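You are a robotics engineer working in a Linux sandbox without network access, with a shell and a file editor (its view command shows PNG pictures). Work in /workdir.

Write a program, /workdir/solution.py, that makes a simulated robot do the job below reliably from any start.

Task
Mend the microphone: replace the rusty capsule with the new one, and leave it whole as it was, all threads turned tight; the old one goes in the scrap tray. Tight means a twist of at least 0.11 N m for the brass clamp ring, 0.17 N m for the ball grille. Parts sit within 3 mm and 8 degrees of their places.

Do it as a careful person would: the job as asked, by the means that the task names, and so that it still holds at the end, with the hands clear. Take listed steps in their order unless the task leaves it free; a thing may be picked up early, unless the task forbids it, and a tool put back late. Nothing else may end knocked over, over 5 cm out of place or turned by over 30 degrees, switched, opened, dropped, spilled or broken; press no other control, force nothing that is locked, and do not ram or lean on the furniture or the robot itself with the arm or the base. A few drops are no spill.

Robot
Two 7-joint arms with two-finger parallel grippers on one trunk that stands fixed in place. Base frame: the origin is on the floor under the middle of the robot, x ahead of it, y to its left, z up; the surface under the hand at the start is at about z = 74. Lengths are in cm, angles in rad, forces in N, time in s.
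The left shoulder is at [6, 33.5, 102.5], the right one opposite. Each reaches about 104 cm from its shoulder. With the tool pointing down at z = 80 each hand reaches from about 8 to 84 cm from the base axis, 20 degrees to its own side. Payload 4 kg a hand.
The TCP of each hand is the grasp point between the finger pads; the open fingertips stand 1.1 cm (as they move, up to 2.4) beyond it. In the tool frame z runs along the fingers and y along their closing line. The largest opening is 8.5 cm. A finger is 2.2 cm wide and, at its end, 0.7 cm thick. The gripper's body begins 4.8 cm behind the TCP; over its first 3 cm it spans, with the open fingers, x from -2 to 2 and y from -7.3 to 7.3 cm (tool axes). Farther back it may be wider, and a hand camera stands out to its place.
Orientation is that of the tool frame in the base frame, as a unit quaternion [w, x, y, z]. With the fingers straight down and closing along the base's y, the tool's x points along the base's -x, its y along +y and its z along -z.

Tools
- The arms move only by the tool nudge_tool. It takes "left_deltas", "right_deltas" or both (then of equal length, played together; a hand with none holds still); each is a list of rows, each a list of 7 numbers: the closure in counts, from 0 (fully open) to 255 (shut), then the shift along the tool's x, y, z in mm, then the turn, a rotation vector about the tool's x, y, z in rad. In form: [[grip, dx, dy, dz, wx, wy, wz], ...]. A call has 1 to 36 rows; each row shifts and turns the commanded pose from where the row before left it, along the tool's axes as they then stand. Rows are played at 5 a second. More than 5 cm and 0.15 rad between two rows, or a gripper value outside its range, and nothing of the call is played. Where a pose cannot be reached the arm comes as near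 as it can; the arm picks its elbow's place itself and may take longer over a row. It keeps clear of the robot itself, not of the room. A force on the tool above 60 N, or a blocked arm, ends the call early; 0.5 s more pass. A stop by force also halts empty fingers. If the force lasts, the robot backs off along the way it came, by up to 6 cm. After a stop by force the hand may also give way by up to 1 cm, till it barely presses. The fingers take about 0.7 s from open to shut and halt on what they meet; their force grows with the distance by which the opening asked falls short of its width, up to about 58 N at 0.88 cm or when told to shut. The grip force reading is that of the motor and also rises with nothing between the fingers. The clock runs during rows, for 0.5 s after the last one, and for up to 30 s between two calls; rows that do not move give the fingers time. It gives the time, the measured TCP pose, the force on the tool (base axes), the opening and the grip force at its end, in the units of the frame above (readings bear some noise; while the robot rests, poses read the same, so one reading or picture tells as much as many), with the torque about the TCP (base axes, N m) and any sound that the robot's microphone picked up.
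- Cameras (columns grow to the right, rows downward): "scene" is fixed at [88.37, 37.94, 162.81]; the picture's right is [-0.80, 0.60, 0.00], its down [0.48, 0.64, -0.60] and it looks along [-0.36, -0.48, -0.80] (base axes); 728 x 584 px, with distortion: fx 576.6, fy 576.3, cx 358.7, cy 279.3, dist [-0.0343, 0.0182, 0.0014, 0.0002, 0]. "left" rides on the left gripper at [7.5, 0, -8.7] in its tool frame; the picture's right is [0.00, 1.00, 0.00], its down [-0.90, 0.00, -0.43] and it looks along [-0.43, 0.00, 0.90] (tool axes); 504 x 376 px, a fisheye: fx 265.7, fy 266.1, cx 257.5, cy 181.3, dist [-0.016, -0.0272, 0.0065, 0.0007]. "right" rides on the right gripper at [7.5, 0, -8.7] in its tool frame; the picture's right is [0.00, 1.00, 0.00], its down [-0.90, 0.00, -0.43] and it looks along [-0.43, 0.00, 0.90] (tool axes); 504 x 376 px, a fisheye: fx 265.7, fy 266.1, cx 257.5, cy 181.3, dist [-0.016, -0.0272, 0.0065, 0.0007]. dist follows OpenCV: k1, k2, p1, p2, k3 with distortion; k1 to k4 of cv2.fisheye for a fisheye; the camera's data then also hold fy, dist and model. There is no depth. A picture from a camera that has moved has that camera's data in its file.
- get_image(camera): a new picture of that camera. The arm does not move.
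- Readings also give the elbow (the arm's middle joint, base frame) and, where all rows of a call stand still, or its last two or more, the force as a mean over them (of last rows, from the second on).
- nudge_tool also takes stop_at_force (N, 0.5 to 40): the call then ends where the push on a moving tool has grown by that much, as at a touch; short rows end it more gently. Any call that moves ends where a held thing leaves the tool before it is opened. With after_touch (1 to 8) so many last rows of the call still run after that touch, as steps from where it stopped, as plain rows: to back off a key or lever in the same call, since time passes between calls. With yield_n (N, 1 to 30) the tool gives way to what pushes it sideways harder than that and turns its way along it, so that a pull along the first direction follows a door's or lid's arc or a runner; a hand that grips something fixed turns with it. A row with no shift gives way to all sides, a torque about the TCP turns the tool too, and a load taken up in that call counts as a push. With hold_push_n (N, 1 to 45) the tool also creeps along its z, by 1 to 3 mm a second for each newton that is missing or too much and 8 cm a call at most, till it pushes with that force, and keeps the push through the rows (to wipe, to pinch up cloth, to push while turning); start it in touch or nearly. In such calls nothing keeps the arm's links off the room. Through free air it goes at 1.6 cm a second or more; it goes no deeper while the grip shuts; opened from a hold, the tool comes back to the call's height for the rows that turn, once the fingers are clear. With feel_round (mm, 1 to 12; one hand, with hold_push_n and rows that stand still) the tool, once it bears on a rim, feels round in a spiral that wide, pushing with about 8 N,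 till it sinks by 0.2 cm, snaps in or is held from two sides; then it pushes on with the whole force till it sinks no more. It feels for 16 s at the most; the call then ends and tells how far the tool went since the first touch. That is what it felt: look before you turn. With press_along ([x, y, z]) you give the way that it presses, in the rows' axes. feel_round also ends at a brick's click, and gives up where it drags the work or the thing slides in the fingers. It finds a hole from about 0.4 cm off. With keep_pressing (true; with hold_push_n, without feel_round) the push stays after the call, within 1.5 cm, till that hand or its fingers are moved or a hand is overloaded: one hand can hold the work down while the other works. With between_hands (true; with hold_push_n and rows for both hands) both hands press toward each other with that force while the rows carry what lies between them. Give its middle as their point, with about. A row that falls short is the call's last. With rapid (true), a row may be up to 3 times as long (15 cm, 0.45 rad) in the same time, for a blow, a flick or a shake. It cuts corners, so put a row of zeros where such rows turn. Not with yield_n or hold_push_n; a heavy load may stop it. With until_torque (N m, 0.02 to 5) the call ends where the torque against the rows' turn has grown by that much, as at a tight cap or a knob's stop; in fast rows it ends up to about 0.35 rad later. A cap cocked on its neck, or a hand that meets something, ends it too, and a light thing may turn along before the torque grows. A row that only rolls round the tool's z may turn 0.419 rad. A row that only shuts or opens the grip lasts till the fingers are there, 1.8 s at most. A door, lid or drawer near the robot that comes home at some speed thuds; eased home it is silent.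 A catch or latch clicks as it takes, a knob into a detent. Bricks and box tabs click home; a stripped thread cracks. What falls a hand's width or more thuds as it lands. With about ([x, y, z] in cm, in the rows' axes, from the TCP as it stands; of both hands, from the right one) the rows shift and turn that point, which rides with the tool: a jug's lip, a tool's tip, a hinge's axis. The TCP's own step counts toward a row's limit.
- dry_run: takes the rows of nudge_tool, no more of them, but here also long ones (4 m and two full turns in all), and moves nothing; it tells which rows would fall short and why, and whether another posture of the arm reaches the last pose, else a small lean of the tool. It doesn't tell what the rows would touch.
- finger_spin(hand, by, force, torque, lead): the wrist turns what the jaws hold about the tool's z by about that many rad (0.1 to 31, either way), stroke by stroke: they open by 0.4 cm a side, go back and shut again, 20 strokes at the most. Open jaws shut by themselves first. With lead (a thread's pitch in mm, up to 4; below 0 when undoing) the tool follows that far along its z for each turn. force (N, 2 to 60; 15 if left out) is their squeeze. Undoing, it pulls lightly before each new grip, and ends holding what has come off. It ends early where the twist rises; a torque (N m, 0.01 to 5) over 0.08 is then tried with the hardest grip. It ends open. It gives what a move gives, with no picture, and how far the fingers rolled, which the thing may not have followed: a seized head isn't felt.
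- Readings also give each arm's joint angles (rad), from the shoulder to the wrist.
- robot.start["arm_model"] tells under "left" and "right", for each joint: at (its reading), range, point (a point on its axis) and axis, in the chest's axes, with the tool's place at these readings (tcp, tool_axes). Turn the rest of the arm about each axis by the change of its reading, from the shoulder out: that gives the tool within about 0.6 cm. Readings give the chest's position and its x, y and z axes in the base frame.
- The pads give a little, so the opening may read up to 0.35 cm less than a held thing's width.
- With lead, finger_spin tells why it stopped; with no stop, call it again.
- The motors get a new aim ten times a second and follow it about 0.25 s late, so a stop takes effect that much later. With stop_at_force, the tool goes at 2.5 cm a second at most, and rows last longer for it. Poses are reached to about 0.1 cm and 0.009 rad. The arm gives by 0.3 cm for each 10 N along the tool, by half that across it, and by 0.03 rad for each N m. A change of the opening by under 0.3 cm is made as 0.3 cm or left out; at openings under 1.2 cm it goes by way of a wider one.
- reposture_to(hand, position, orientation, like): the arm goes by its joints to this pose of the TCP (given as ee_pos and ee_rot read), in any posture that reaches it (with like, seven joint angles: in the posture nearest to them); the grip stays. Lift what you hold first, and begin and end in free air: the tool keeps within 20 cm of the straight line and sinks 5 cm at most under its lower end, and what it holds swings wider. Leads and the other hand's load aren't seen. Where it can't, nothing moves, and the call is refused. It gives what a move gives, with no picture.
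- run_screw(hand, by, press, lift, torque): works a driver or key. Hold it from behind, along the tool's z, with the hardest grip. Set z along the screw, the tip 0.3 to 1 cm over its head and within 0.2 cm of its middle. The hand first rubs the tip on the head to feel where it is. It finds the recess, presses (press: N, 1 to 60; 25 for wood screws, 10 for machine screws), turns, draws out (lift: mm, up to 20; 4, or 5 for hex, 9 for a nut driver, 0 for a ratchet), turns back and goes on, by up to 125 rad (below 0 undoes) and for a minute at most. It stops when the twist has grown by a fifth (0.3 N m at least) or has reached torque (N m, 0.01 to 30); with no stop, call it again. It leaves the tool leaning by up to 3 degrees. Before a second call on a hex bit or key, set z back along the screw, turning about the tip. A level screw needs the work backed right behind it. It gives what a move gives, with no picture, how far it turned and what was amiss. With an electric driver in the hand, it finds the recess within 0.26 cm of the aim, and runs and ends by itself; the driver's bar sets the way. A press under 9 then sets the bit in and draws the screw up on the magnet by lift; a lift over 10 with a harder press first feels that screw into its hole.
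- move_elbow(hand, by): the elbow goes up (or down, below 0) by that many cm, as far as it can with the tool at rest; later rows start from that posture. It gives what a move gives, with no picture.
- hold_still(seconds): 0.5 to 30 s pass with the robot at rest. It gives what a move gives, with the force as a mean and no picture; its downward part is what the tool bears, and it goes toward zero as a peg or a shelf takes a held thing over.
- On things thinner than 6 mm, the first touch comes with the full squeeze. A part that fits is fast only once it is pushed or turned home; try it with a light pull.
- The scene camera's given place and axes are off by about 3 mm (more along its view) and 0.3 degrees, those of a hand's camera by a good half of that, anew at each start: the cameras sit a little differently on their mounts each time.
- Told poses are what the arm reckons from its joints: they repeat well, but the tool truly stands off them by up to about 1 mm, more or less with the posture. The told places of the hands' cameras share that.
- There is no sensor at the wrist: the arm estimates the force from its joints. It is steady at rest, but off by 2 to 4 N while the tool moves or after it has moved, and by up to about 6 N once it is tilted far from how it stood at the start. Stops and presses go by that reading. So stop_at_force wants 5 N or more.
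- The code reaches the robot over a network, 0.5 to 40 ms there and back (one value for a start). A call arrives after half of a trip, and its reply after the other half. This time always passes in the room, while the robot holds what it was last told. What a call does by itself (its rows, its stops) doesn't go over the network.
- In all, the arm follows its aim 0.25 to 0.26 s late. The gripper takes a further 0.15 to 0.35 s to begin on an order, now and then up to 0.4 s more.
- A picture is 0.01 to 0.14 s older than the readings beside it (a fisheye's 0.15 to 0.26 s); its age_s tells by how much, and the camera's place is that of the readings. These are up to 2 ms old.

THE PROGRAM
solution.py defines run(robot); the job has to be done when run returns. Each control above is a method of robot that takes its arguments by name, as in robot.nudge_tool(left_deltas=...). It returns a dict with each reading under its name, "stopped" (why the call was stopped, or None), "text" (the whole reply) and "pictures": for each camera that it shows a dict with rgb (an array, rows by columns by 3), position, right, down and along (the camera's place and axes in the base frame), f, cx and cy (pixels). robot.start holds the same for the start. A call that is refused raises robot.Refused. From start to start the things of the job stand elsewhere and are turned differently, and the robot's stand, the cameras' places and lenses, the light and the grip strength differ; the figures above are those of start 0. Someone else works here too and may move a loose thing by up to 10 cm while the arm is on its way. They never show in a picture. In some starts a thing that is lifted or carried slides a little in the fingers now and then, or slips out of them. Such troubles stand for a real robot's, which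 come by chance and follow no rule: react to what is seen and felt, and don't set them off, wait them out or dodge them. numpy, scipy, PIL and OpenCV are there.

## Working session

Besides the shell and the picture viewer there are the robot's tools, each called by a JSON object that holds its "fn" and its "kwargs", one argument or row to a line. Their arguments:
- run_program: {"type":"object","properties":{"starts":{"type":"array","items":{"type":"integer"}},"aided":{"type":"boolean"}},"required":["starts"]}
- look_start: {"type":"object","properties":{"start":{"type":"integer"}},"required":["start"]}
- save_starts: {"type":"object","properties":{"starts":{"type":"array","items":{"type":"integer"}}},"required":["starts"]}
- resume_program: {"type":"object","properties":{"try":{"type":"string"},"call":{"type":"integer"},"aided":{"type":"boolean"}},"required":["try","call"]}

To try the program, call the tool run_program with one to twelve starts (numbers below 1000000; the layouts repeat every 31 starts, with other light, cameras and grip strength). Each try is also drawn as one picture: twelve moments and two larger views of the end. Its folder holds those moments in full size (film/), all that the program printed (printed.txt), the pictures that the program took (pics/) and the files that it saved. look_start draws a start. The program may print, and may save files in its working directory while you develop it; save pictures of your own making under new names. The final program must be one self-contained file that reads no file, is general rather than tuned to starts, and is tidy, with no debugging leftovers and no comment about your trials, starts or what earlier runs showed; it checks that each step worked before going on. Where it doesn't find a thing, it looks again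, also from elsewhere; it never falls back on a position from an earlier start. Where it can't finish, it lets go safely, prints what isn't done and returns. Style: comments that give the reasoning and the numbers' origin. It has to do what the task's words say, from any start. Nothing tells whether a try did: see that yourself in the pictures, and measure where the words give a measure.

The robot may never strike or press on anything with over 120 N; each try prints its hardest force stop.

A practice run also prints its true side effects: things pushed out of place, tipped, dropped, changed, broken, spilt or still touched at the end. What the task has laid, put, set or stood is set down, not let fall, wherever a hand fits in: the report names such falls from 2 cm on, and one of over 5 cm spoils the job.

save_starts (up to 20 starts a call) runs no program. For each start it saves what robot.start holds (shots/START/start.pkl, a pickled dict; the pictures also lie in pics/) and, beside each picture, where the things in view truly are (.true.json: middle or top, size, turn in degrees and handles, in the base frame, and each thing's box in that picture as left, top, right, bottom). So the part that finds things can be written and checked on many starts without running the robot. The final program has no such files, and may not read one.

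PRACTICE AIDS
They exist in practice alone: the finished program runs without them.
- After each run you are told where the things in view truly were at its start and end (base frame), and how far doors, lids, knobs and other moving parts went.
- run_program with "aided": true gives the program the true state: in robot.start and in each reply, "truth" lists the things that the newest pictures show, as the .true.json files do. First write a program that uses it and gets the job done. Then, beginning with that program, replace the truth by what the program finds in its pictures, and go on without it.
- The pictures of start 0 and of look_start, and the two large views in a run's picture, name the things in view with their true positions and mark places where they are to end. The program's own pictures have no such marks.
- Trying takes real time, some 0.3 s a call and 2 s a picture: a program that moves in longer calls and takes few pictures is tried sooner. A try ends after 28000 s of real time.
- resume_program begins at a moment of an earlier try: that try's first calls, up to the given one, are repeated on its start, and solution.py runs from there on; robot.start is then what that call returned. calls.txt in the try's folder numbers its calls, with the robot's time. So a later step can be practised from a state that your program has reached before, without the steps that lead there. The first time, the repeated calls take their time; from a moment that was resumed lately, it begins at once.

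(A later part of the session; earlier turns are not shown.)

```bash
cd /workdir; cat src/d_job.py
```

```text
# --------------------------------------------------------------------------------------- the job

HOLD_Z = 83.3  # the left hand's grip: clear of the stand below and of the right fingers above
HANDLE_WIDTH = 3.17  # at that height
SIDEWAYS = np.array([-np.pi / 2, 0, 0])  # the lean that points the left fingers toward -y
LEFT_REST = Pose([45, 42, 115], np.pi / 2, np.zeros(3))  # clear of the tray and the leaflet
RIGHT_REST = Pose([43, -20, 116], 0.0, np.zeros(3))
# Postures for these poses with the elbow up and the shoulder's joints in the middle of their ranges.
LEFT_JOINTS = [-0.3, 0.2, -0.1, 1.3, 0.0, 1.65, 1.8]
RIGHT_JOINTS = [0.0, 0.3, -0.6, 1.3, 0.2, 1.65, 2.6]
FRONT = -np.pi  # the yaw that puts the right camera in front, away from the leaflet
OVER_LEAFLET = 110.0  # the leaflet stands between robot and microphone, and is 26.5 cm high
OVER_GRILLE = 95.5  # with the TCP here the fingertips clear the whole microphone
CLEAR = 94.5  # the foot of a carried part: 2.7 cm over the opened microphone, since it may slide in the fingers
MEETING = np.array([46.0, -8.0, 115.0])  # where the hands pass a part, with room for the left camera to swing under
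PITCH = 0.09  # of both threads
THREAD = {RING: 12.0, GRILLE: 15.0}  # their free run: a little under two, and two and a half turns
TIGHT = {RING: 0.11, GRILLE: 0.17}  # as the task asks
# The grips for carrying. Only the fingertips reach the ring, and the capsules are pulled and pushed by friction.
GRIP = {GRILLE: FIRM, FILTER: 0, RING: HARD, OLD: HARD, NEW: HARD}
SEEN = 0.2  # the least quality of a fit from close by: a blurred thing gets 0.3, the bare table under 0.1


def top(stack):
    return max(part.seat + part.height for part in stack)


class Job:
    def __init__(self, robot):
        self.link = Link(robot)
        self.left, self.right = self.link.arms
        self.camera = np.array([7.5, 0.0, -8.7])  # the right camera's place in the tool's axes
        self.places = {}  # where the things on the table were last seen or left
        self.stack = [NECK, OLD, RING, FILTER, GRILLE]  # what is on the microphone
        self.axis = None  # the microphone's axis, as the right arm reckons places
        self.held = None  # the part that the right hand carries
        self.way_in = []  # the poses by which the left hand has come to the handle
        self.hold_z = None  # the left hand's height while it holds the handle
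        self.left_offset = np.zeros(2)  # what the left arm reckons differently
        self.troubled = False  # whether the last step was broken off

    # Looking

    def look(self):
        # The picture's own place is up to 1.5 mm off the TCP's reading, by which the arm is steered.
        picture = self.link.picture("right")
        return View(picture, self.right.place + self.right.axes @ self.camera)

    def travel(self, xy, z=None, yaw=FRONT, jaws=None):
        """Take the right hand up, across at a height that clears everything in front of the leaflet, and down to z."""
        here = self.right.aim.place
        high = CLEAR + self.held.hold if self.held else OVER_GRILLE
        if self.axis is None or here[2] > OVER_LEAFLET - 1:
            high = OVER_LEAFLET
        high = max(high, z or high)
        rise = [Pose(at(here, high)), Pose()] if here[2] < high - 0.3 else []
        sink = [Pose(at(xy, z))] if z and z < high else []
        self.right.go(*rise, Pose(at(xy, high), yaw, jaws=jaws), *sink)

    def spot(self, view, thing):
        """A thing's fit in a view, or None. From afar, the new capsule is told by its block and its gold top."""
        if thing is NEW and (block := view.find(BLOCK)):
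            self.places[BLOCK] = block.place[:2]
            if view.coloured(NEW, at(block.place, IN_BLOCK)) > 0.1:
                return block._replace(place=at(block.place, IN_BLOCK))
        return view.find(thing)

    def lookouts(self, thing):
        """Places from which to look for a thing, the likeliest first; 5 cm short, so the fingers don't hide it."""
        if thing in self.places:
            yield self.places[thing] - (5 * (thing is TRAY), 0), None
        if fit := self.spot(View(self.link.picture("scene")), thing):
            yield fit.place[:2], None
        middle = np.array([60.0, 0.0]) if self.axis is None else self.axis
        for offset in ((0, -15), (0, 8), (-2, -35), (8, -20)):
            yield middle + offset, 103

    def search(self, thing):
        for xy, z in self.lookouts(thing):
            if self.axis is not None:
                xy = np.array([max(xy[0], self.axis[0] - 16), xy[1]])  # keep off the leaflet
            self.travel(xy, z, jaws=None if self.held else OPEN)
            view = self.look()
            if fit := self.spot(view, thing):
                self.places[thing] = fit.place[:2]
                return fit, view
        raise Trouble(f"the {thing.name} wasn't found")

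    def survey(self):
        """Find stand, block and tray roughly, and bring the right hand over the microphone."""
        for camera in ("scene", "left", "right"):  # the last is the most exact
            view = View(self.link.robot.start["pictures"][camera])
            self.places.update({thing: fit.place[:2] for thing in (STAND, BLOCK, TRAY) if (fit := view.find(thing))})
        if BLOCK in self.places:
            self.places[NEW] = self.places[BLOCK]
        self.left.take_posture(LEFT_REST, LEFT_JOINTS)
        self.right.take_posture(RIGHT_REST, RIGHT_JOINTS)
        if STAND not in self.places:
            self.search(STAND)
        self.travel(self.places[STAND], 100, 0.0)
        self.axis = self.places[STAND]

    def see_stand(self, view, leeway):
        stand = view.find(STAND)
        if stand is None or length(stand.place[:2] - self.axis) > leeway:
            self.axis = self.places[STAND] = (stand or self.search(STAND)[0]).place[:2]
            raise Trouble("the microphone isn't where it was")
        return stand

    def see_head(self, view, xy):
        head = self.stack[-1]
        fit = view.fit(head.shape, at(xy, head.seat), reach=0.7)
        if fit.quality < SEEN:
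            raise Trouble(f"the {head.name} wasn't seen on the microphone")
        return fit.place[:2]

    def calibrate(self):
        """Two looks from opposite sides: their mean is the axis, half their difference the camera's error.

        The camera's error in height shows in the size of the stand's foot.
        """
        views, feet = [], []
        for yaw in (0.0, FRONT):
            self.travel(self.axis, 94.5, yaw, jaws=OPEN)
            views.append(self.look())
            feet.append(views[-1].fit(STAND.shape, self.see_stand(views[-1], 2.0).place, lift=True).place)
            self.axis = np.mean(feet, 0)[:2]
        lower = np.mean(feet, 0)[2] - TABLE
        for view in views:
            view.eye -= lower * UP
        first, second = (self.see_head(view, foot) for view, foot in zip(views, feet))
        self.axis = self.places[STAND] = (first + second) / 2
        self.camera += self.right.axes.T @ at(self.axis - second, -lower)

    # Holding the handle

    def beside(self, gap, z=HOLD_Z, lean=SIDEWAYS):
        return Pose(at(self.axis + self.left_offset + (0, gap), z), np.pi / 2, lean)

    def steady(self):
        """Grip the handle from the left, while the right camera watches that it stays where and as it is."""
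        if self.hold_z:
            return
        left = self.left
        self.calibrate()
        # The camera's mount reaches 5.3 cm down, so the hand stays higher till that has passed the tray.
        for leg in ([self.beside(20, 110, SIDEWAYS / 2), self.beside(12, 96)], [self.beside(5, HOLD_Z + 1.5)]):
            self.way_in += leg
            left.go(*leg)
            self.see_stand(self.look(), 1.0)
        left.go(self.beside(0), Pose(jaws=HANDLE_WIDTH + 0.6), step=2)
        if not left.squeeze(HANDLE_WIDTH, HARD):
            raise Trouble("the left hand missed the handle")
        self.link.strength = float(left.reading("finger_force"))
        upright = self.axis
        self.axis = self.see_head(self.look(), upright)
        for _ in range(2):
            if length(self.axis - upright) > 0.12:
                # The grip has tipped the handle; the head follows the hand about one to one.
                left.play(Pose(left.aim.place + at(upright - self.axis, 0), lean=SIDEWAYS))
                self.axis = self.see_head(self.look(), upright)
        self.left_offset = left.place[:2] - (self.axis + upright) / 2
        self.hold_z = left.place[2]

    def press_handle(self, force):
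        """Press the handle into its stand; held sideways, the left hand gives by 0.055 cm a newton."""
        self.left.play(Pose(at(self.left.aim.place, self.hold_z - 0.055 * force), lean=self.left.aim.lean))

    def release(self):
        left = self.left
        if self.hold_z:
            self.press_handle(0)
        self.hold_z = None
        if self.way_in:
            left.go(Pose(jaws=OPEN))
            left.go(*self.way_in[::-1], LEFT_REST)
        self.way_in = []

    # Parts on the table

    def grip(self, part, force=None):
        # Foam gives way and the fingers follow it, but only as far as needed: squashed flat, it catches on the capsule.
        gives = (0.25, 0.55, 0.85) if part is FILTER else (0,)
        if not any(self.right.squeeze(part.width - give, force or GRIP[part]) for give in gives):
            raise Trouble(f"the {part.name} wasn't gripped")

    def check_held(self):
        if not self.right.holds(self.held.width):
            raise Trouble(f"the {self.held.name} has left the fingers")

    def free_spot(self, view):
        """The nearest place to the right of the microphone with room for a part and the open hand."""
        def far(xy):
            return np.linalg.norm(PLAN - xy, axis=2)

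        bare = cv2.morphologyEx((view.plan(view.table) > 0.5).astype(np.uint8), cv2.MORPH_CLOSE, np.ones((3, 3), np.uint8))
        room = cv2.distanceTransform(bare, cv2.DIST_L2, 5) * CELL
        # The open hand is 7.3 cm wide to each side, the grille 2.6 cm; the camera stands out by 10 cm.
        crowd = np.maximum(0, 10.5 - np.min([far(xy) for xy in self.places.values()], 0)) + np.maximum(0, 5.5 - room)
        stretch = far(self.right.shoulder[:2])
        cost = far(self.axis) + 8 * crowd + np.maximum(0, stretch - 62)
        cost[(room < 3.5) | (far(self.axis) < 15) | (stretch > 69) | (PLAN[..., 0] < self.axis[0] - 6)
             | (PLAN[..., 1] > self.axis[1] - 6)] = np.inf
        if not np.isfinite(cost.min()):
            raise Trouble("there is no free place on the table")
        return PLAN[np.unravel_index(cost.argmin(), cost.shape)]

    def set_down(self, place):
        """Lower the carried part till its foot meets something at about that place, and let go."""
        arm, part = self.right, self.held
        lean = arm.lean_for(place + (part.hold + 2) * UP)
        tcp = place + rot(lean) @ (part.hold * UP)
        arm.go(Pose(tcp + 8 * UP, lean=lean), Pose(tcp + 2.8 * UP, lean=lean))
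        self.check_held()
        for force in (5, 7):  # the force reading wanders by up to 4 N, so an early touch is tried again
            touched = arm.play(Pose(tcp - UP, lean=lean), step=0.35, stop_at_force=force)
            self.check_held()
            if arm.place[2] < tcp[2] + 0.4:
                break
        if not touched or arm.place[2] > tcp[2] + 1.6:
            raise Trouble(f"the {part.name} found no floor")
        arm.play(Pose(jaws=part.width + 1.6))
        self.held, self.places[part] = None, place[:2]

    def park(self):
        self.travel(self.axis + (-3, -18))
        self.check_held()
        spot = self.free_spot(self.look())
        self.right.go(Pose(at(spot, self.right.aim.place[2])))
        self.set_down(at(spot, TABLE))

    def clearance(self, part, xy, yaw):
        """The room left by the open hand's links (6 cm to each side) and its camera, over a part at this yaw."""
        out, across = axes_of(Pose(yaw=yaw, lean=np.zeros(3))).T[:2, :2]
        links = xy + np.outer(np.linspace(-6, 6, 13), across)
        rooms = [np.linalg.norm(links - place, axis=1).min() - 1.5 - thing.width / 2
                 for thing, place in self.places.items() if thing not in (part, BLOCK, STAND, TRAY)]
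        rooms += [np.linalg.norm(links - self.axis, axis=1).min() - 6, length(xy + 8.5 * out - self.axis) - 6]
        return min(rooms + [links[:, 0].min() - (self.axis[0] - 13.5)])  # the leaflet's face, at the links' height

    def fetch(self, part):
        arm = self.right
        (place, *_), view = self.search(part)
        for other in set(self.places) & {GRILLE, FILTER, RING} - {part}:
            if fit := view.find(other):
                self.places[other] = fit.place[:2]
        rooms = {i: min(1.0, self.clearance(part, place[:2], FRONT + i * np.pi / 6)) for i in (0, 1, -1, 2, -2, 3, -3)}
        first = max(rooms, key=rooms.get)
        self.travel(place, place[2] + part.hold + 4, FRONT + first * np.pi / 6)
        view = self.look()
        fit = view.fit(part.shape, place)
        if fit.quality < SEEN or view.coloured(part, fit.place) < 0.15:
            raise Trouble(f"the {part.name} isn't where it was")
        tcp = fit.place + part.hold * UP
        if arm.play(Pose(at(tcp, arm.aim.place[2]), jaws=part.width + 2), Pose(tcp), step=0.5, stop_at_force=10):
            raise Trouble(f"the fingers met something at the {part.name}")
        # Two grips at right angles put the part on the tool's axis.
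        second = next((i for i in (first + 3, first - 3) if rooms.get(i, 0) > 0.3), None)
        if second is not None:
            arm.squeeze(part.width, min(LIGHT, GRIP[part]))
            arm.play(Pose(jaws=part.width + 1.2), Pose(yaw=FRONT + second * np.pi / 6))
        self.grip(part)
        self.held = part
        del self.places[part]
        arm.go(arm.raised(3), step=1.5)
        self.check_held()
        if part is RING and view.fit(UPTURNED, fit.place).quality > fit.quality:
            self.turn_over(part)
            raise Trouble(f"the {part.name} had fallen on its head, and has been turned over")

    def turn_over(self, part):
        """The left hand takes the carried part from the side, rolls it by half a turn and hands it back."""
        arm, left = self.right, self.left
        tcp = MEETING + (part.hold - part.height / 2) * UP
        self.release()
        self.travel(tcp, tcp[2])
        self.check_held()
        # The left fingertips reach only 0.8 cm past the part's middle, so a right finger has room between them.
        self.way_in = [Pose(MEETING + (0, 12, 0), lean=SIDEWAYS)]
        left.go(*self.way_in, Pose(jaws=part.width + 2))
        left.go(Pose(MEETING + (0, 1.6, 0), lean=SIDEWAYS), step=2)
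        if not left.squeeze(part.width, GRIP[part]):
            raise Trouble(f"the left hand missed the {part.name}")
        arm.play(Pose(jaws=part.width + 1))
        arm.go(arm.raised(5.5))
        left.go(Pose(yaw=left.aim.yaw + np.pi))
        arm.go(Pose(tcp), step=1)
        self.grip(part)
        self.release()

    # Taking apart

    def straddle(self, part, yaw):
        self.travel(self.axis, yaw=yaw, jaws=part.width + 2)
        if self.right.play(Pose(at(self.axis, part.seat + part.hold)), step=0.5, stop_at_force=12):
            raise Trouble(f"the fingers met something at the {part.name}")

    def unscrew(self, part):
        arm, left = self.right, self.left
        self.press_handle(8)
        self.straddle(part, arm.yaw_at(-ROLL_END + 0.2))
        z = part.seat + part.hold
        for stroke in range(7):
            self.grip(part, FIRM if stroke < 4 else HARD)
            gap, end = arm.place[2] - left.place[2], arm.yaw_at(ROLL_END)
            rise = PITCH * (end - arm.aim.yaw) / (2 * np.pi)
            # At the top of its thread a part blocks unless it is drawn up, so each stroke draws it by 1.5 mm,
            # and the first is preceded by a pull, in case it has dropped back there.
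            turn = [Pose(at(self.axis, z + 0.15), arm.aim.yaw + 0.25), Pose(at(self.axis, z + rise + 0.15), end)]
            z += rise
            for poses in [turn] if stroke else [[], turn]:
                arm.play(*poses, Pose(at(self.axis, z + 0.6)))
                if arm.place[2] - left.place[2] - gap > 0.35:  # on its thread, the hands part by 0.2 cm at most
                    return
            arm.go(Pose(at(self.axis, z)), Pose(jaws=part.width + 1.2), Pose(yaw=arm.yaw_at(-ROLL_END)))
        raise Trouble(f"the {part.name} doesn't come off")

    def pull(self, part):
        """Pull the hands apart in steps of about 5 N; True once the capsule follows freely."""
        arm, left = self.right, self.left
        self.grip(part)
        start, z, rest = arm.aim, arm.place[2], arm.force[2]
        self.link.sounds = ""
        for _ in range(9):
            self.link.play({arm: arm.path([arm.raised(0.25)], 0.126), left: left.path([left.raised(-0.25)], 0.126)})
            if free := "pop" in self.link.sounds or (arm.place[2] - z > 0.6 and rest - arm.force[2] < 5):
                break
        else:
            arm.play(start, Pose(jaws=part.width + 2))
        self.press_handle(0)
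        return free

    def unplug(self, part):
        arm = self.right
        self.straddle(part, FRONT)
        if self.pull(part):
            return
        # Stretched far out, the shoulder has only 12 N to spare for a pull. A lean of 0.55 rad draws the
        # wrist in by 16 cm; the TCP then stands a little higher and nearer, so that the pads meet the capsule.
        out = unit(at(self.axis - arm.shoulder[:2], 0))
        slanted = Pose(at(self.axis, OVER_GRILLE) - 0.4 * out, FRONT + np.arctan2(out[1], out[0]), 0.55 * np.cross(out, UP))
        arm.go(Pose(at(self.axis, OVER_GRILLE)), slanted)
        if arm.play(arm.raised(part.seat + part.hold + 0.25 - OVER_GRILLE), step=0.5, stop_at_force=12):
            raise Trouble(f"the fingers met something at the {part.name}")
        if not self.pull(part):
            raise Trouble(f"the {part.name} doesn't come out")
        arm.play(arm.raised(2), step=0.5)

    def take_off(self, part):
        arm = self.right
        self.steady()
        if part in TIGHT:
            self.unscrew(part)
            self.grip(part)
        elif part is FILTER:
            self.press_handle(10)
            self.straddle(part, FRONT)
            self.grip(part, LIGHT)
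        else:
            self.unplug(part)
        over = max(top(self.stack[:-1]) + 1.2 + part.hold, arm.aim.place[2])
        limit = 30 if part is FILTER else 15  # the foam may cling to the capsule with up to 20 N
        if arm.play(Pose(at(self.axis, over)), step=0.5, stop_at_force=limit) and arm.holds(part.width):
            raise Trouble(f"the {part.name} is still fast")
        self.held = self.stack.pop()
        self.check_held()

    def remove(self, part):
        if part in self.stack:
            self.take_off(part)
            self.park()

    def in_tray(self):
        """Whether something inside the tray's walls isn't red; standing or lying, the capsule fills a disc 2 cm wide."""
        tray, view = self.search(TRAY)
        inside = (np.abs((PLAN - tray.place[:2]) @ tray.turn[:2, :2]) < (5.8, 3.8)).all(2)
        return share(inside & (view.plan(view.colours["red"], TRAY_FLOOR + 1) < 0.5), 1.0).max() > 0.5

    def find_tray(self):
        """Look for the tray, then again from nearer, till two looks agree."""
        for _ in range(3):
            tray, _ = self.search(TRAY)
            self.travel(tray.place[:2] - (3, 0), 88)
            near = self.look().find(TRAY)
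            if near and length(near.place - tray.place) < 1.5:
                return near
        raise Trouble("the scrap tray doesn't stay in one place")

    def scrap(self):
        if OLD in self.stack:
            self.take_off(OLD)
        self.release()  # the tray lies under the left arm
        if not self.held:
            if self.in_tray():
                return
            self.fetch(OLD)
        self.set_down(at(self.find_tray().place, TRAY_FLOOR))
        if not self.in_tray():
            raise Trouble("the rusty capsule isn't in the tray")

    # Putting together

    def sag(self):
        """How far the carried part has slid down in the fingers; to the hand's camera, that looks like a shift toward it."""
        arm, part = self.right, self.held
        if part is FILTER:
            return 0.4  # squashed foam has no fixed outline, so it just gets some leeway
        foot = arm.place + part.hold * arm.axes[:, 2]
        toward, across, _ = (self.look().fit(part.shape, foot, rot(arm.aim.lean), 1.2).place - foot) @ arm.axes
        if abs(toward) > 1.0 or abs(across) > 0.45:
            raise Trouble(f"the {part.name} has slid in the fingers")
        return max(0.0, 1.15 * toward)  # the camera is 8.7 cm behind the TCP and 7.5 cm beside it

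    def lower_on(self, part, yaw):
        """Lower the carried part along the axis till it bears on its thread or seat, up to 0.3 cm over its place."""
        def sinks(xy, force):
            low = min(home, arm.place[2]) - 0.6
            arm.play(Pose(at(xy, (arm.place[2] + low) / 2)), Pose(at(xy, low)), step=0.3, stop_at_force=force)
            self.check_held()
            return arm.place[2] < home + sag + 0.6

        arm, home = self.right, part.seat + part.hold
        self.travel(self.axis, yaw=yaw)
        self.check_held()
        sag = self.sag()
        arm.go(Pose(at(self.axis, top(self.stack) + part.hold + sag + 0.7)), step=1.5)
        # The squashed filter springs back as it goes over the capsule, and that is felt as a touch.
        down = sinks(self.axis, 6) or (part is FILTER and sinks(self.axis, 10))
        if not down:
            # The spiral leaves the commanded pose up to 0.8 cm off; the touch after it sets that right.
            arm.play(Pose(), Pose(), hold_push_n=10, feel_round=4)
            down = sinks(arm.place, 6)
        if not down or arm.opening < part.width - 0.25:
            raise Trouble(f"the {part.name} doesn't go down")
        self.stack.append(part)
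        self.held = None

    def push_home(self):
        """Press in steps of about 5 N till the capsule snaps in; that takes up to 45 N."""
        arm = self.right
        start, rest = arm.aim.place, arm.force[2]
        for _ in range(12):
            if "snap" in self.link.sounds or arm.force[2] - rest > 45:
                break
            arm.play(arm.raised(-0.3), step=0.15)
        arm.play(Pose(start), Pose(jaws=NEW.width + 2))
        return "snap" in self.link.sounds

    def plug_in(self):
        self.link.sounds = ""
        self.lower_on(NEW, self.right.aim.yaw)
        if self.push_home():
            return
        # A weak grip slides down the capsule; the shut fingertips can push on its top instead.
        z = top([NEW]) + 2.4
        self.right.go(Pose(at(self.axis, z + 1.5)), Pose(jaws=0))
        self.right.play(Pose(at(self.axis, z - 0.5)), step=0.3, stop_at_force=6)
        if not self.push_home():
            raise Trouble("the new capsule doesn't snap in")

    def screw_on(self, part):
        arm, left = self.right, self.left
        self.lower_on(part, 0.0)
        z = part.seat + part.hold + 0.25
        arm.go(Pose(jaws=part.width + 1.2), Pose(at(self.axis, z)))  # so that it settles square, in case it has slid
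        # Over the last half rad the twist grows to twice what is asked. Then the thread blocks, and what is
        # left of a stroke may turn the handle in the left hand; so the last strokes are short.
        short = 0.15
        turned, twist, stopped = 0.0, 0.0, False
        while turned < THREAD[part] + 3 * np.pi:
            self.grip(part, LIGHT if part is GRILLE else FIRM)
            # While the arm moves, its torque reading wanders by up to 0.25 N m, so a stop proves nothing,
            # and a short stroke follows it.
            free = 0 if stopped else THREAD[part] - turned
            start = arm.aim.yaw
            end = max(arm.yaw_at(-ROLL_END), start - max(free, short))
            sink = PITCH * (start - end) / (2 * np.pi)
            stopped = arm.play(Pose(at(self.axis, z - 0.12)), Pose(at(self.axis, z - 0.12 - sink), end),
                               **(dict(until_torque=0.45) if free > short else dict(roll=0.05)))
            turned += start - arm.aim.yaw
            z -= PITCH * (start - arm.aim.yaw) / (2 * np.pi)
            # At rest, the twist is what both arms lose as the jaws open. That is good to 0.05 N m, so it
            # takes two strokes whose mean is 0.07 N m more than is asked.
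            loaded = arm.twist - left.twist
            arm.play(Pose(jaws=part.width + 1.2))
            before, twist = twist, (loaded - arm.twist + left.twist) / 2
            if (before + twist) / 2 > TIGHT[part] + 0.07:
                if turned < THREAD[part] - np.pi:
                    raise Trouble(f"the {part.name} has jammed after {turned:.1f} rad")
                return print(f"The {part.name} is tight: {max(before, twist):.2f} N m after {turned:.1f} rad.")
            if arm.aim.yaw - arm.yaw_at(-ROLL_END) < 3 * short:
                back = min(arm.yaw_at(ROLL_END), arm.aim.yaw + max(0, THREAD[part] - turned) + 2.5)
                arm.go(Pose(at(self.axis, z), back))
        raise Trouble(f"the {part.name} doesn't get tight")

    def mount(self, part):
        self.steady()
        self.remove(part)  # after a failed try it comes off again, for a fresh grip on the table
        self.fetch(part)
        if part in TIGHT:
            self.screw_on(part)
        elif part is FILTER:
            self.lower_on(part, self.right.aim.yaw)
            self.right.play(Pose(jaws=part.width + 2))
            self.travel(self.axis, yaw=self.right.aim.yaw)
            view = self.look()
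            if view.coloured(part, at(self.axis, part.seat)) < 0.7:
                self.held = self.stack.pop()
                raise Trouble(f"the {part.name} hasn't stayed on")
        else:
            self.plug_in()

    def inspect(self):
        """Let go of the handle, and see that the microphone stands by itself."""
        self.travel(self.axis, jaws=OPEN)
        self.release()
        view = self.look()
        self.see_head(view, self.see_stand(view, 1.0).place)

    # The whole

    def recover(self, keep):
        """Get the right hand clear and, but for the part to keep, empty; find out what has become of a lost part."""
        arm, part = self.right, self.held
        self.link.call("hold_still", seconds=1.5)  # while a part slides, the grip reads slack
        if not self.hold_z:
            self.release()
        if part and arm.holds(part.width):
            return None if part is keep else self.park()
        self.held = None
        arm.play(Pose(jaws=min(OPEN, arm.opening + 2)))
        if self.hold_z:
            self.press_handle(0)  # a pull may have lifted it
        if self.axis is not None:
            self.travel(arm.aim.place, yaw=arm.aim.yaw)
        if part:
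            self.places[part] = arm.aim.place[:2]
            if self.hold_z and length(self.places[part] - self.axis) < 2:
                self.straddle(part, FRONT)
                if arm.squeeze(part.width, FIRM):
                    self.stack.append(part)
                arm.play(Pose(jaws=part.width + 2))

    def attempt(self, step, *arguments):
        for _ in range(5):
            try:
                if self.troubled:
                    self.recover(keep=OLD if step == self.scrap else None)
                self.troubled = False
                step(*arguments)
                return True
            except Trouble as trouble:
                self.troubled = True
                print(f"Trouble: {trouble}.")
        return False

    def leave(self):
        self.release()
        if self.axis is not None:
            self.travel(self.axis + (0, -10), 103, jaws=OPEN)

    def run(self):
        steps = [("finding the microphone", self.survey)]
        steps += [(f"taking off the {part.name}", self.remove, part) for part in (GRILLE, FILTER, RING)]
        steps += [("putting the rusty capsule in the tray", self.scrap)]
        steps += [(f"fitting the {part.name}", self.mount, part) for part in (NEW, RING, FILTER, GRILLE)]
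        steps += [("leaving the microphone in its stand", self.inspect)]
        undone, blocked = [], False
        for name, step, *arguments in steps:
            if blocked or not self.attempt(step, *arguments):
                undone.append(name)
                # Once the rusty capsule is out, the microphone can be put together wherever that has ended.
                blocked = blocked or step != self.scrap or OLD in self.stack
        if not self.attempt(self.leave):
            undone.append("taking the hands clear")
        print(f"Not done: {', '.join(undone)}." if undone else "The microphone is mended.")


def run(robot):
    Job(robot).run()
```

```bash
cd /workdir; echo ------; cat dev/log.py; echo ------; cat dev/drops.py; echo -----; cat dev/ev.py; echo -----; cat dev/lg.sh; echo ----; cat dev/mont.py
```

```text
------


# ---- dev logging (not part of the solution)
import time as _time, pickle as _pickle, traceback as _tb, sys as _sys
_LOG = open('log.txt', 'w')
def _w(s): _LOG.write(s + '\n'); _LOG.flush()
def _where():
    f, names = _sys._getframe(2), []
    while f:
        if isinstance(f.f_locals.get('self'), Job) and not f.f_code.co_name.startswith(('<', '_')) and f.f_code.co_name not in ('run', 'attempt', 'look'):
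            p = f.f_locals.get('part')
            names.append(f.f_code.co_name + (':' + p.name.split()[-1] if p else ''))
        f = f.f_back
    return '/'.join(names[::-1])
def _truth(r):
    S = {'ball grille': 'G', 'black pop filter': 'F', 'brass clamp ring': 'R', 'rusty capsule': 'O', 'new capsule': 'N', 'microphone handle': 'H', 'service stand': 'S', 'capsule block': 'B', 'scrap tray': 'T', 'microphone leaflet': 'L'}
    out = []
    for t in r.get('truth', []):
        if 'centre' in t:
            x = f"{S.get(t['name'], t['name'])}{t['centre']}y{t['yaw']:.0f}t{t['tilt']}".replace(' ', '')
            if _SEEN.get(t['name']) != x: out.append(x)
            _SEEN[t['name']] = x
    return ' '.join(out)
_SEEN = {}
_N = [0]; _J = []; _LAST = [[]]
_call, _picture, _fit = Link.call, Link.picture, View.fit
def _logcall(self, control, **a):
    _t = _time.time(); _call(self, control, **a); r = self.now; _N[0] += 1
    s = f"#{_N[0]} t={r['clock']:.1f} ({_time.time()-_t:.0f}) {_where()}"
    for side in ('right', 'left'):
        if side + '_deltas' in a or (side == 'right' and control != 'nudge_tool'):
            s += f" {side[0].upper()} p={r[side+'_ee_pos']} j7={r[side+'_joint angles'][6]:.2f} f={r[side+'_contact_force']} tz={r[side+'_torque'][2]} w={r[side+'_opening']} ff={r[side+'_finger_force']}".replace(', ', ',')
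    if 'left_deltas' not in a: s += f" Lz={r['left_ee_pos'][2]} Lfz={r['left_contact_force'][2]} Ltz={r['left_torque'][2]}"
    if r['stopped']: s += ' STOP ' + r['stopped'][:200]
    for l in r['text'].split('\n'):
        if not l.startswith(('left', 'right', 'chest', 'clock', 'stopped')): s += ' {' + l[:150] + '}'
    t = _truth(r)
    if t: s += ' TRUTH ' + t
    _w(s); _J.append((_N[0], _where(), r['left_joint angles'], r['right_joint angles']))
    return r
def _logpic(self, camera):
    old = self.now['right_ee_pos']; self.now = {k: v for k, v in self.now.items() if k != 'truth'}
    p = _picture(self, camera); r = self.now; _N[0] += 1
    _w(f"#{_N[0]} PIC {camera} {_where()} {_truth(r)}" + (f" tcp={r['right_ee_pos']}" if r['right_ee_pos'] != old else ''))
    _pickle.dump({'pic': p, 'now': {k: v for k, v in self.now.items() if k not in ('pictures', 'arm_model')}, 'truth': r.get('truth'), 'where': _where(), 'camera': _JOB[0].camera.copy()}, open(f'p{_N[0]:03d}.pkl', 'wb'))
    return p
def _logfit(self, solid, xy, *a, **k):
    out = _fit(self, solid, xy, *a, **k)
    if _sys._getframe(1).f_code.co_name != 'find': _w(f"     fit {_sys._getframe(1).f_code.co_name} {np.round(xy,2)} -> {np.round(out[0],2)} q={out[2]:.2f}")
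    return out
_find = View.find
def _logfind(self, thing, *a, **k):
    out = _find(self, thing, *a, **k)
    _w(f"     find {thing.name} " + (f"{np.round(out[0],2)} q={out[2]:.2f}" if out else 'none'))
    return out
View.find = _logfind
Link.call, Link.picture, View.fit = _logcall, _logpic, _logfit
_print = print
def print(*a):
    _print(*a); _w('PRINT ' + ' '.join(map(str, a)))
    if str(a[0]).startswith('Trouble') and _JOB:
        _JOB[0].link.picture('scene'); _JOB[0].link.picture('right'); _JOB[0].link.picture('left')
_JOB = []; _init = Job.__init__
def _jobinit(self, robot): _init(self, robot); _JOB.append(self)
Job.__init__ = _jobinit
_cal = Job.calibrate
def _logcal(self): _cal(self); _w(f'     calibrated axis {self.axis.round(2)} camera {self.camera.round(2)}')
Job.calibrate = _logcal
_THINGS = dict(GRILLE=GRILLE, FILTER=FILTER, RING=RING, OLD=OLD, NEW=NEW, NECK=NECK, STAND=STAND, BLOCK=BLOCK, TRAY=TRAY)
_NAME = {v: k for k, v in _THINGS.items()}
def _lit(v):
    if isinstance(v, Thing): return _NAME[v]
    if isinstance(v, Pose): return 'Pose(' + ','.join(map(_lit, v)) + ')'
    if isinstance(v, np.ndarray): return f'np.array({v.round(5).tolist()})'
    if isinstance(v, dict): return '{' + ','.join(f'{_lit(k)}:{_lit(x)}' for k, x in v.items()) + '}'
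    if isinstance(v, (list, tuple)): return '[' + ','.join(map(_lit, v)) + ']'
    if isinstance(v, (np.floating, float)): return repr(float(v))
    if isinstance(v, np.bool_): return repr(bool(v))
    return repr(v)
_attempt = Job.attempt; _STEP = [0]; _RESUME = {}
def _logattempt(self, step, *a):
    _STEP[0] += 1
    if _RESUME:
        if _STEP[0] < _RESUME['step']: return True
        if _STEP[0] == _RESUME['step']:
            self.__dict__.update(_RESUME['job']); self.link.strength = _RESUME['strength']; _N[0] = _RESUME['call']
            self.left.aim, self.right.aim = _RESUME['aims']
            if _RESUME.get('sync'): self.left.correct(1.0); self.right.correct(1.0)
            if 'experiment' in globals(): experiment(self); raise SystemExit
    job = {k: v for k, v in self.__dict__.items() if k not in ('link', 'left', 'right')}
    with open('states.txt', 'a') as f:
        f.write('_RESUME = ' + _lit(dict(call=_N[0], step=_STEP[0], job=job, strength=self.link.strength, aims=[self.left.aim, self.right.aim])) + '\n')
    return _attempt(self, step, *a)
Job.attempt = _logattempt
_run = run
def run(robot):
    t0, c0 = _time.time(), _time.process_time()
    _w('start ' + _truth(robot.start))
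    try: _run(robot)
    except SystemExit: pass
    except Exception: print(_tb.format_exc()[-900:])
    for c in ('scene', 'right', 'left'):
        r = robot.get_image(camera=c); _w(f'end {c} ' + _truth(r))
        _pickle.dump({'pic': r['pictures'][c], 'truth': r.get('truth')}, open(f'end_{c}.pkl', 'wb'))
    _pickle.dump({'J': _J, 'model': robot.start.get('arm_model')}, open('joints.pk', 'wb'))
    print(f'real {_time.time()-t0:.0f} s, cpu {_time.process_time()-c0:.0f} s')
------

# ---- dev experiment: let capsules go during their lift, and see where they land
def _where_is(job, name):
    for cam in ('right', 'scene', 'left'):
        job.link.picture(cam)
        for t in job.link.now.get('truth', []):
            if t['name'] == name and 'centre' in t: return np.array(t['centre']), t['tilt']
    return None, None
def _drop(job, part, z0, h):
    arm = job.right; xy = arm.aim.place[:2]
    arm.play(Pose(at(xy, z0 + h - 0.7)), step=0.5)
    arm.play(Pose(at(xy, z0 + h + 2), jaws=part.width + 0.8), step=0.5)
    job.held = None
    job.travel(xy, yaw=arm.aim.yaw, jaws=OPEN)
    c, tilt = _where_is(job, part.name)
    _print(f'{part.name} let go at {h:.1f}: {None if c is None else (c - at(xy, 0)).round(1)} tilt {tilt}')
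    return c, tilt
def _shots(job, c):
    if c is None: return
    for d, z in (((0, 0), 95.5), ((-4, -9), 100), ((0, 0), 82.5)):
        if z < 90 and (length(c[:2] - job.axis) < 12 or c[0] < job.axis[0] - 6): continue
        job.travel(c[:2] + d, z, jaws=OPEN); job.link.picture('right')
def _scrap(job):
    arm = job.right; rng = np.random.default_rng(int(abs(job.link.robot.start['right_ee_pos'][0]) * 100))
    for h in rng.permutation([2, 3.5, 5]):
        job.unplug(OLD)
        c, tilt = _drop(job, OLD, OLD.seat + OLD.hold, h)
        if c is None or c[2] < 88 or tilt > 20: break
    job.release()
    c, tilt = _where_is(job, OLD.name); _print(f'after release {None if c is None else (c - at(job.axis, 0)).round(1)} tilt {tilt}')
    _shots(job, c)
    for h in list(rng.permutation([2, 3.5, 5])) + [0]:
        job.unused = True; job.places[NEW] = job.places[BLOCK]
        job.fetch(NEW); z0 = arm.aim.place[2] - 3
        if not h:
            job.travel(job.axis + (-3, -18)); spot = job.free_spot(job.look()); job.travel(spot, 85)
            a = rng.uniform(0, 6.28); arm.go(Pose(at(spot, 79.5), lean=0.45 * np.array([np.cos(a), np.sin(a), 0]))); arm.play(Pose(jaws=5)); job.held = None
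            job.travel(spot); c, tilt = _where_is(job, NEW.name); _print('toppled', c, tilt); break
        arm.play(Pose(at(arm.aim.place, z0 + 1)))
        c, tilt = _drop(job, NEW, z0, h)
        if c is None or tilt > 20: break
    _shots(job, c)
    raise SystemExit
Job.scrap = _scrap
-----
"""scores of true and false candidates over all logged pictures"""
import sys,pickle,glob,numpy as np,os
os.environ['OMP_NUM_THREADS']='1'
exec(''.join(open(f).read() for f in sorted(glob.glob('src/[ab]_*.py'))))
cv2.setNumThreads(1)
NAMES={GRILLE:'ball grille',FILTER:'black pop filter',RING:'brass clamp ring',OLD:'rusty capsule',NEW:'new capsule',BLOCK:'capsule block',STAND:'service stand',TRAY:'scrap tray'}
def load(f):
    d=pickle.load(open(f,'rb')); n=d['now']
    R=Rotation.from_quat(np.roll(n['right_ee_rot'],-1)).as_matrix()
    d['tcp'],d['R']=np.array(n['right_ee_pos']),R
    d['hand']=d['pic']['model']=='fisheye' and np.linalg.norm(np.array(d['pic']['position'])-d['tcp']-R@d['camera'])<1
    d['view']=View(d['pic'],d['tcp']+R@d['camera'] if d['hand'] else None)
    d['T']={t['name']:t for t in d['truth'] or [] if 'centre' in t}
    return d
def files(*pats):
    return sorted(sum((glob.glob(f'runs/{p}/p[0-9]*.pkl') for p in pats),[]))
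def pmap(fn,xs):
    import multiprocessing as mp
    with mp.Pool(os.cpu_count()) as p: return p.map(fn,xs,chunksize=8)
-----
#!/bin/bash
# lg.sh run from to : compact log
awk -v a=$2 -v b=$3 '/^#/{n=substr($1,2)+0} n>=a&&n<=b' runs/$1/log.txt | sed -E 's/ Ltz=[-0-9.]+//; s/stopped in row/row/; s/: the force on the tool changed.*//; s/ \(right hand\)//' | cut -c1-${4:-210}
----
import sys,pickle,cv2,numpy as np,glob,os
def load(f):
    if f.endswith('.pkl'):
        return pickle.load(open(f,'rb'))['pic']['rgb'][:,:,::-1].copy()
    return cv2.imread(f)
def mont(fs,out='v/a.png',cols=2,scale=2,crop=None):
    ims=[]
    for f in fs:
        im=load(f)
        if crop: im=im[crop[1]:crop[3],crop[0]:crop[2]]
        im=cv2.resize(im,None,fx=scale,fy=scale,interpolation=cv2.INTER_CUBIC if scale>1 else cv2.INTER_AREA)
        cv2.putText(im,os.path.basename(f)[:-4],(5,15),0,.5,(0,255,255),1)
        ims.append(im)
    H=max(i.shape[0] for i in ims);W=max(i.shape[1] for i in ims)
    ims=[cv2.copyMakeBorder(i,0,H-i.shape[0],0,W-i.shape[1],0) for i in ims]
    while len(ims)%cols: ims.append(np.zeros_like(ims[0]))
    cv2.imwrite(out,np.vstack([np.hstack(ims[i:i+cols]) for i in range(0,len(ims),cols)]))
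if __name__=='__main__':
    import argparse
    a=argparse.ArgumentParser();a.add_argument('fs',nargs='+');a.add_argument('-c',type=int,default=2);a.add_argument('-s',type=float,default=2);a.add_argument('-r');a.add_argument('-o',default='v/a.png')
    a=a.parse_args()
    mont(a.fs,a.o,a.c,a.s,list(map(int,a.r.split(','))) if a.r else None)
```

```bash
cd /workdir; cat dev/fake.py; echo ------; cat dev/fflip.py; echo -----; cat dev/slack.py; ls runs | tail -40; df -h . | tail -1; nproc
```

```text
# kinematic stand-in: checks row limits and code paths only
import sys,pickle,glob,numpy as np
exec(''.join(open(f).read() for f in sorted(glob.glob('src/[a-z]_*.py'))))
time.sleep=lambda s:0
S=int(sys.argv[1]) if len(sys.argv)>1 else 0
def ctx():
    f,names,part=sys._getframe(1),[],None
    while f:
        names.append(f.f_code.co_name); part=part or f.f_locals.get('part') if isinstance(f.f_locals.get('part'),Thing) or part else None; f=f.f_back
    return names,part
class Fake:
    class Refused(Exception): pass
    def __init__(s):
        s.start=pickle.load(open(f'shots/{S}/start.pkl','rb')); s.now=dict(s.start); s.t=0; s.n=0; s.pics=0
        s.p={k:np.array(s.start[k+'_ee_pos']) for k in('left','right')}; s.R={k:DOWN.copy() for k in s.p}; s.j7=s.start['right_joint angles'][6]; s.turned=0; s.jaws={k:8.5 for k in s.p}
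    def get_image(s,camera): s.pics+=1; s.t+=.4; return {'pictures':s.start['pictures']}
    def reposture_to(s,hand,position,orientation,like):
        s.p[hand]=np.array(position,float); s.R[hand]=Rotation.from_quat(np.roll(orientation,-1)).as_matrix()
        if hand=='right': s.j7=like[6]
        s.now.update({hand+'_ee_pos':list(position),hand+'_ee_rot':list(orientation),'right_joint angles':[0]*6+[s.j7]}); return dict(s.now)
    def hold_still(s,seconds): return s.now
    def nudge_tool(s,**a):
        names,part=ctx(); stopped=None; s.n+=1; s.t+=.6; text=''; tz=0
        if 'scrap' in names: part=OLD
        if 'plug_in' in names: part=NEW
        for k in s.p:
            rows=a.get(k+'_deltas')
            if rows is None: continue
            assert 1<=len(rows)<=36
            for r in rows:
                d,w=np.array(r[1:4])/10,np.array(r[4:])
                assert 0<=r[0]<=255 and length(d)<=5 and (length(w)<=.15 or (length(d)<=.1 and length(w[:2])<.02 and length(w)<.419)),(names,r)
                s.p[k]=s.p[k]+s.R[k]@d; s.R[k]=s.R[k]@rot(w); s.t+=.2
                j=8.5*(1-r[0]/255)
                if abs(j-s.jaws[k])>.01 and length(d)+length(w)<1e-5: s.t+=.6
                s.jaws[k]=j
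                if k=='right':
                    s.j7-=w[2]; assert abs(s.j7)<3.06,(names,s.j7)
                    if 'stop_at_force' in a and ('set_down' in names or 'lower_on' in names):
                        floor=(part.seat+.1 if 'lower_on' in names else TRAY_FLOOR if 'scrap' in names else TABLE)+part.hold
                        if s.p[k][2]<floor: stopped='force'; break
                    if 'lower_on' in names: s.turned=0
                    elif 'screw_on' in names and s.jaws[k]<part.width: s.turned+=w[2]
            W=HANDLE_WIDTH if k=='left' else part.width if part else 0
            if k=='right' and 'screw_on' in names and s.turned>THREAD[part]+.5 and s.jaws[k]<W: tz=.35
            s.now.update({k+'_ee_pos':list(s.p[k]),k+'_ee_rot':list(np.roll(Rotation.from_matrix(s.R[k]).as_quat(),1)),k+'_opening':max(W,s.jaws[k]),k+'_finger_force':50*(s.jaws[k]<W),k+'_torque':[0,0,2*tz]})
        if len(a)>=2 and 'unplug' in names: text='heard: pop'
        if 'push_home' in names: text='heard: snap'
        s.now.update({'right_joint angles':[0]*6+[s.j7],'stopped':stopped,'text':text}); return dict(s.now)
_init=View.__init__; _cache={}
def init(self,pic,eye=None):
    if id(pic) not in _cache: _init(self,pic); _cache[id(pic)]=dict(self.__dict__)
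    self.__dict__.update(_cache[id(pic)]); self.eye=self.eye.copy()
View.__init__=init
_fit=View.fit
def fit(self,shape,place,turn=np.eye(3),*a,**k):
    return _fit(self,shape,place,turn,*a,**k) if sys._getframe(1).f_code.co_name=='find' else Fit(np.array(place,float),turn,.9)
View.fit=fit
_find=View.find; _fc={}
def find(self,t):
    if t in (STAND,BLOCK,TRAY):
        k=(id(self.picture),t)
        if k not in _fc: _fc[k]=_find(self,t)
        return _fc[k] or Fit(at(job.places.get(t,(60,0)),74),np.eye(3),.9)
    return Fit(at(job.places[t],74),np.eye(3),.9)
View.find=find; Job.in_tray=lambda *a: True; _cov=View.covers; _col=View.coloured; View.coloured=lambda s,*a: 1. if sys._getframe(1).f_code.co_name!='find' else _col(s,*a)
if len(sys.argv)>2: exec(open(sys.argv[2]).read())
r=Fake(); job=Job(r); job.run(); print('ok',r.n,'calls',r.pics,'pictures',round(r.t),'s')
------
_f2=View.fit; _once=[0]
def fit2(self,shape,place,*a,**k):
    if sys._getframe(1).f_code.co_name=='find': return _fit(self,shape,place,*a,**k)
    r=Fit(np.array(place,float),np.eye(3),.9)
    if shape is UPTURNED and not _once[0]: _once[0]=1; return r._replace(quality=1)
    return r
View.fit=fit2
_sq=Arm.squeeze
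Arm.squeeze=lambda s,w,f: _sq(s,w,f) or s.side=='left'
-----
"""calls in which the carried part moved in the fingers or the grip read slack"""
import re,sys,glob,numpy as np
K=dict(grille='G',filter='F',ring='R')
n=0
for f in sorted(sum((glob.glob('runs/'+a+'/log.txt') for a in sys.argv[1:]),[])):
    out=[]; last=None; prev=None; n+=1
    for l in open(f):
        if not l.startswith('#') or ' R p=' not in l: continue
        w=l.split()[3]; top=w.split('/')[0]
        k='O' if top=='scrap' else 'N' if top=='mount:capsule' else K.get(top.split(':')[-1])
        ff=float(re.search(r'ff=([\d.]+)',l)[1])
        if top!=last: last,prev=top,None
        if 'left the tool' in l and k!='F': out.append(f"{k}{l.split()[0]} LOST"); prev=None; continue
        m=re.search(rf' {k}\[([^]]*)\]y(-?\d+)t(\d+)',l)
        if ff<1 or re.search('unscrew|screw_on:[a-z]+$|/grip|pull|unplug|sinks|push_home|STOP',w) or 'STOP' in l: prev=None if not '/grip' in w else prev; 
        if m and ff>1 and not re.search('screw_on:[a-z]+$|screw_on:[a-z]+/grip|sinks|push_home',w) and k!='F':
            p=np.array(re.search(r'R p=\[([^]]*)\]',l)[1].split(','),float); d=np.array(m[1].split(','),float)-p
            cur=np.array([length if False else np.linalg.norm(d),int(m[3])])
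            if prev is not None and not re.search('unscrew|pull|/grip',w) and (abs(cur[0]-prev[0])>0.25): out.append(f"{k}{l.split()[0]} {w.split('/')[-1]} d{cur[0]-prev[0]:.1f} t{prev[1]:.0f}>{cur[1]:.0f}")
            prev=cur
    if out: print(f[5:18],' | '.join(out))
print(n)
034_start220
034_start221
034_start230
034_start231
034_start232
034_start235
034_start236
034_start237
034_start239
034_start241
035_start235
036_start235
037_start235
038_start214
038_start220
038_start231
038_start233
038_start234
038_start235
038_start238
038_start240
038_start242
038_start243
038_start244
038_start245
039_start233
040_start233
041_start233
042_start250
042_start251
042_start252
042_start253
042_start254
042_start255
042_start256
042_start257
042_start258
042_start259
042_start260
042_start261
/dev/vda        252G  5.2G   76G   7% /
2
```

View /workdir/start0/pics/000_scene.png

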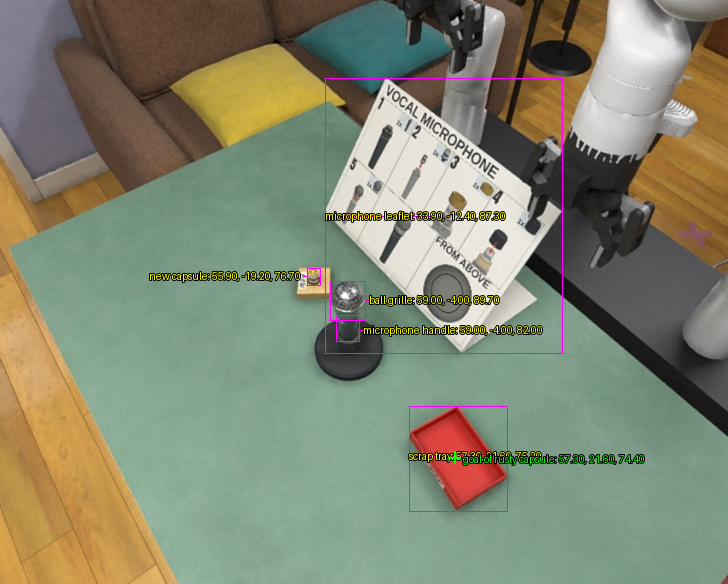

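```bash
cd /workdir; python3 dev/slack.py '03[1-9]*' '042*'; for r in runs/03[48]_* runs/042_*; do echo "$r: $(grep -c Trouble $r/printed.txt) $(grep -E 'Not done|mended' $r/printed.txt)"; done
```

```text
031_start217/ G#195 travel d0.4 t0>2
031_start218/ R#125 travel d-0.4 t0>0
031_start219/ R#59 LOST | R#78 park d0.5 t0>0
032_start201/ G#43 take_off:grille d1.2 t0>0
034_start214/ R#129 travel d-0.3 t0>0
034_start230/ G#34 take_off:grille d0.9 t1>3 | R#134 travel d-0.4 t0>0
034_start231/ R#57 LOST
034_start241/ G#32 travel d1.4 t1>1 | R#61 LOST
038_start233/ R#61 LOST | R#126 LOST | R#206 set_down:ring d0.3 t180>180
038_start243/ G#31 set_down:grille d0.5 t0>0 | R#62 set_down:ring d-0.3 t0>0 | R#126 fetch:ring d3.0 t0>0 | R#127 LOST | R#144 travel d-0.4 t0>0 | G#199 travel d0.6 t0>1
039_start233/ R#129 LOST | R#157 LOST
042_start250/ R#128 LOST
042_start251/ R#128 LOST
042_start255/ N#110 travel d1.7 t0>1 | None#169 LOST
042_start256/ G#214 LOST
042_start257/ R#61 LOST
042_start258/ R#127 travel d0.6 t0>1
042_start259/ R#132 LOST
56
runs/034_start207: 0 The microphone is mended.
runs/034_start214: 2 The microphone is mended.
runs/034_start220: 1 The microphone is mended.
runs/034_start221: 0 The microphone is mended.
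runs/034_start230: 0 The microphone is mended.
runs/034_start231: 11 Not done: putting the rusty capsule in the tray, fitting the clamp ring, fitting the pop filter, fitting the ball grille, leaving the microphone in its stand.
runs/034_start232: 0 The microphone is mended.
runs/034_start235: 5 The microphone is mended.
runs/034_start236: 0 The microphone is mended.
runs/034_start237: 1 The microphone is mended.
runs/034_start239: 0 The microphone is mended.
runs/034_start241: 1 The microphone is mended.
runs/038_start214: 0 The microphone is mended.
runs/038_start220: 0 The microphone is mended.
runs/038_start231: 0 The microphone is mended.
runs/038_start233: 6 Not done: fitting the clamp ring, fitting the pop filter, fitting the ball grille, leaving the microphone in its stand.
runs/038_start234: 1 The microphone is mended.
runs/038_start235: 0 The microphone is mended.
runs/038_start238: 0 The microphone is mended.
runs/038_start240: 1 The microphone is mended.
runs/038_start242: 0 The microphone is mended.
runs/038_start243: 1 The microphone is mended.
runs/038_start244: 0 The microphone is mended.
runs/038_start245: 1 The microphone is mended.
runs/042_start250: 1 The microphone is mended.
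runs/042_start251: 1 The microphone is mended.
runs/042_start252: 1 The microphone is mended.
runs/042_start253: 0 The microphone is mended.
runs/042_start254: 0 The microphone is mended.
runs/042_start255: 7 Not done: fitting the new capsule, fitting the clamp ring, fitting the pop filter, fitting the ball grille, leaving the microphone in its stand.
runs/042_start256: 6 Not done: fitting the ball grille, leaving the microphone in its stand.
runs/042_start257: 1 The microphone is mended.
runs/042_start258: 0 The microphone is mended.
runs/042_start259: 5 The microphone is mended.
runs/042_start260: 0 The microphone is mended.
runs/042_start261: 0 The microphone is mended.
```

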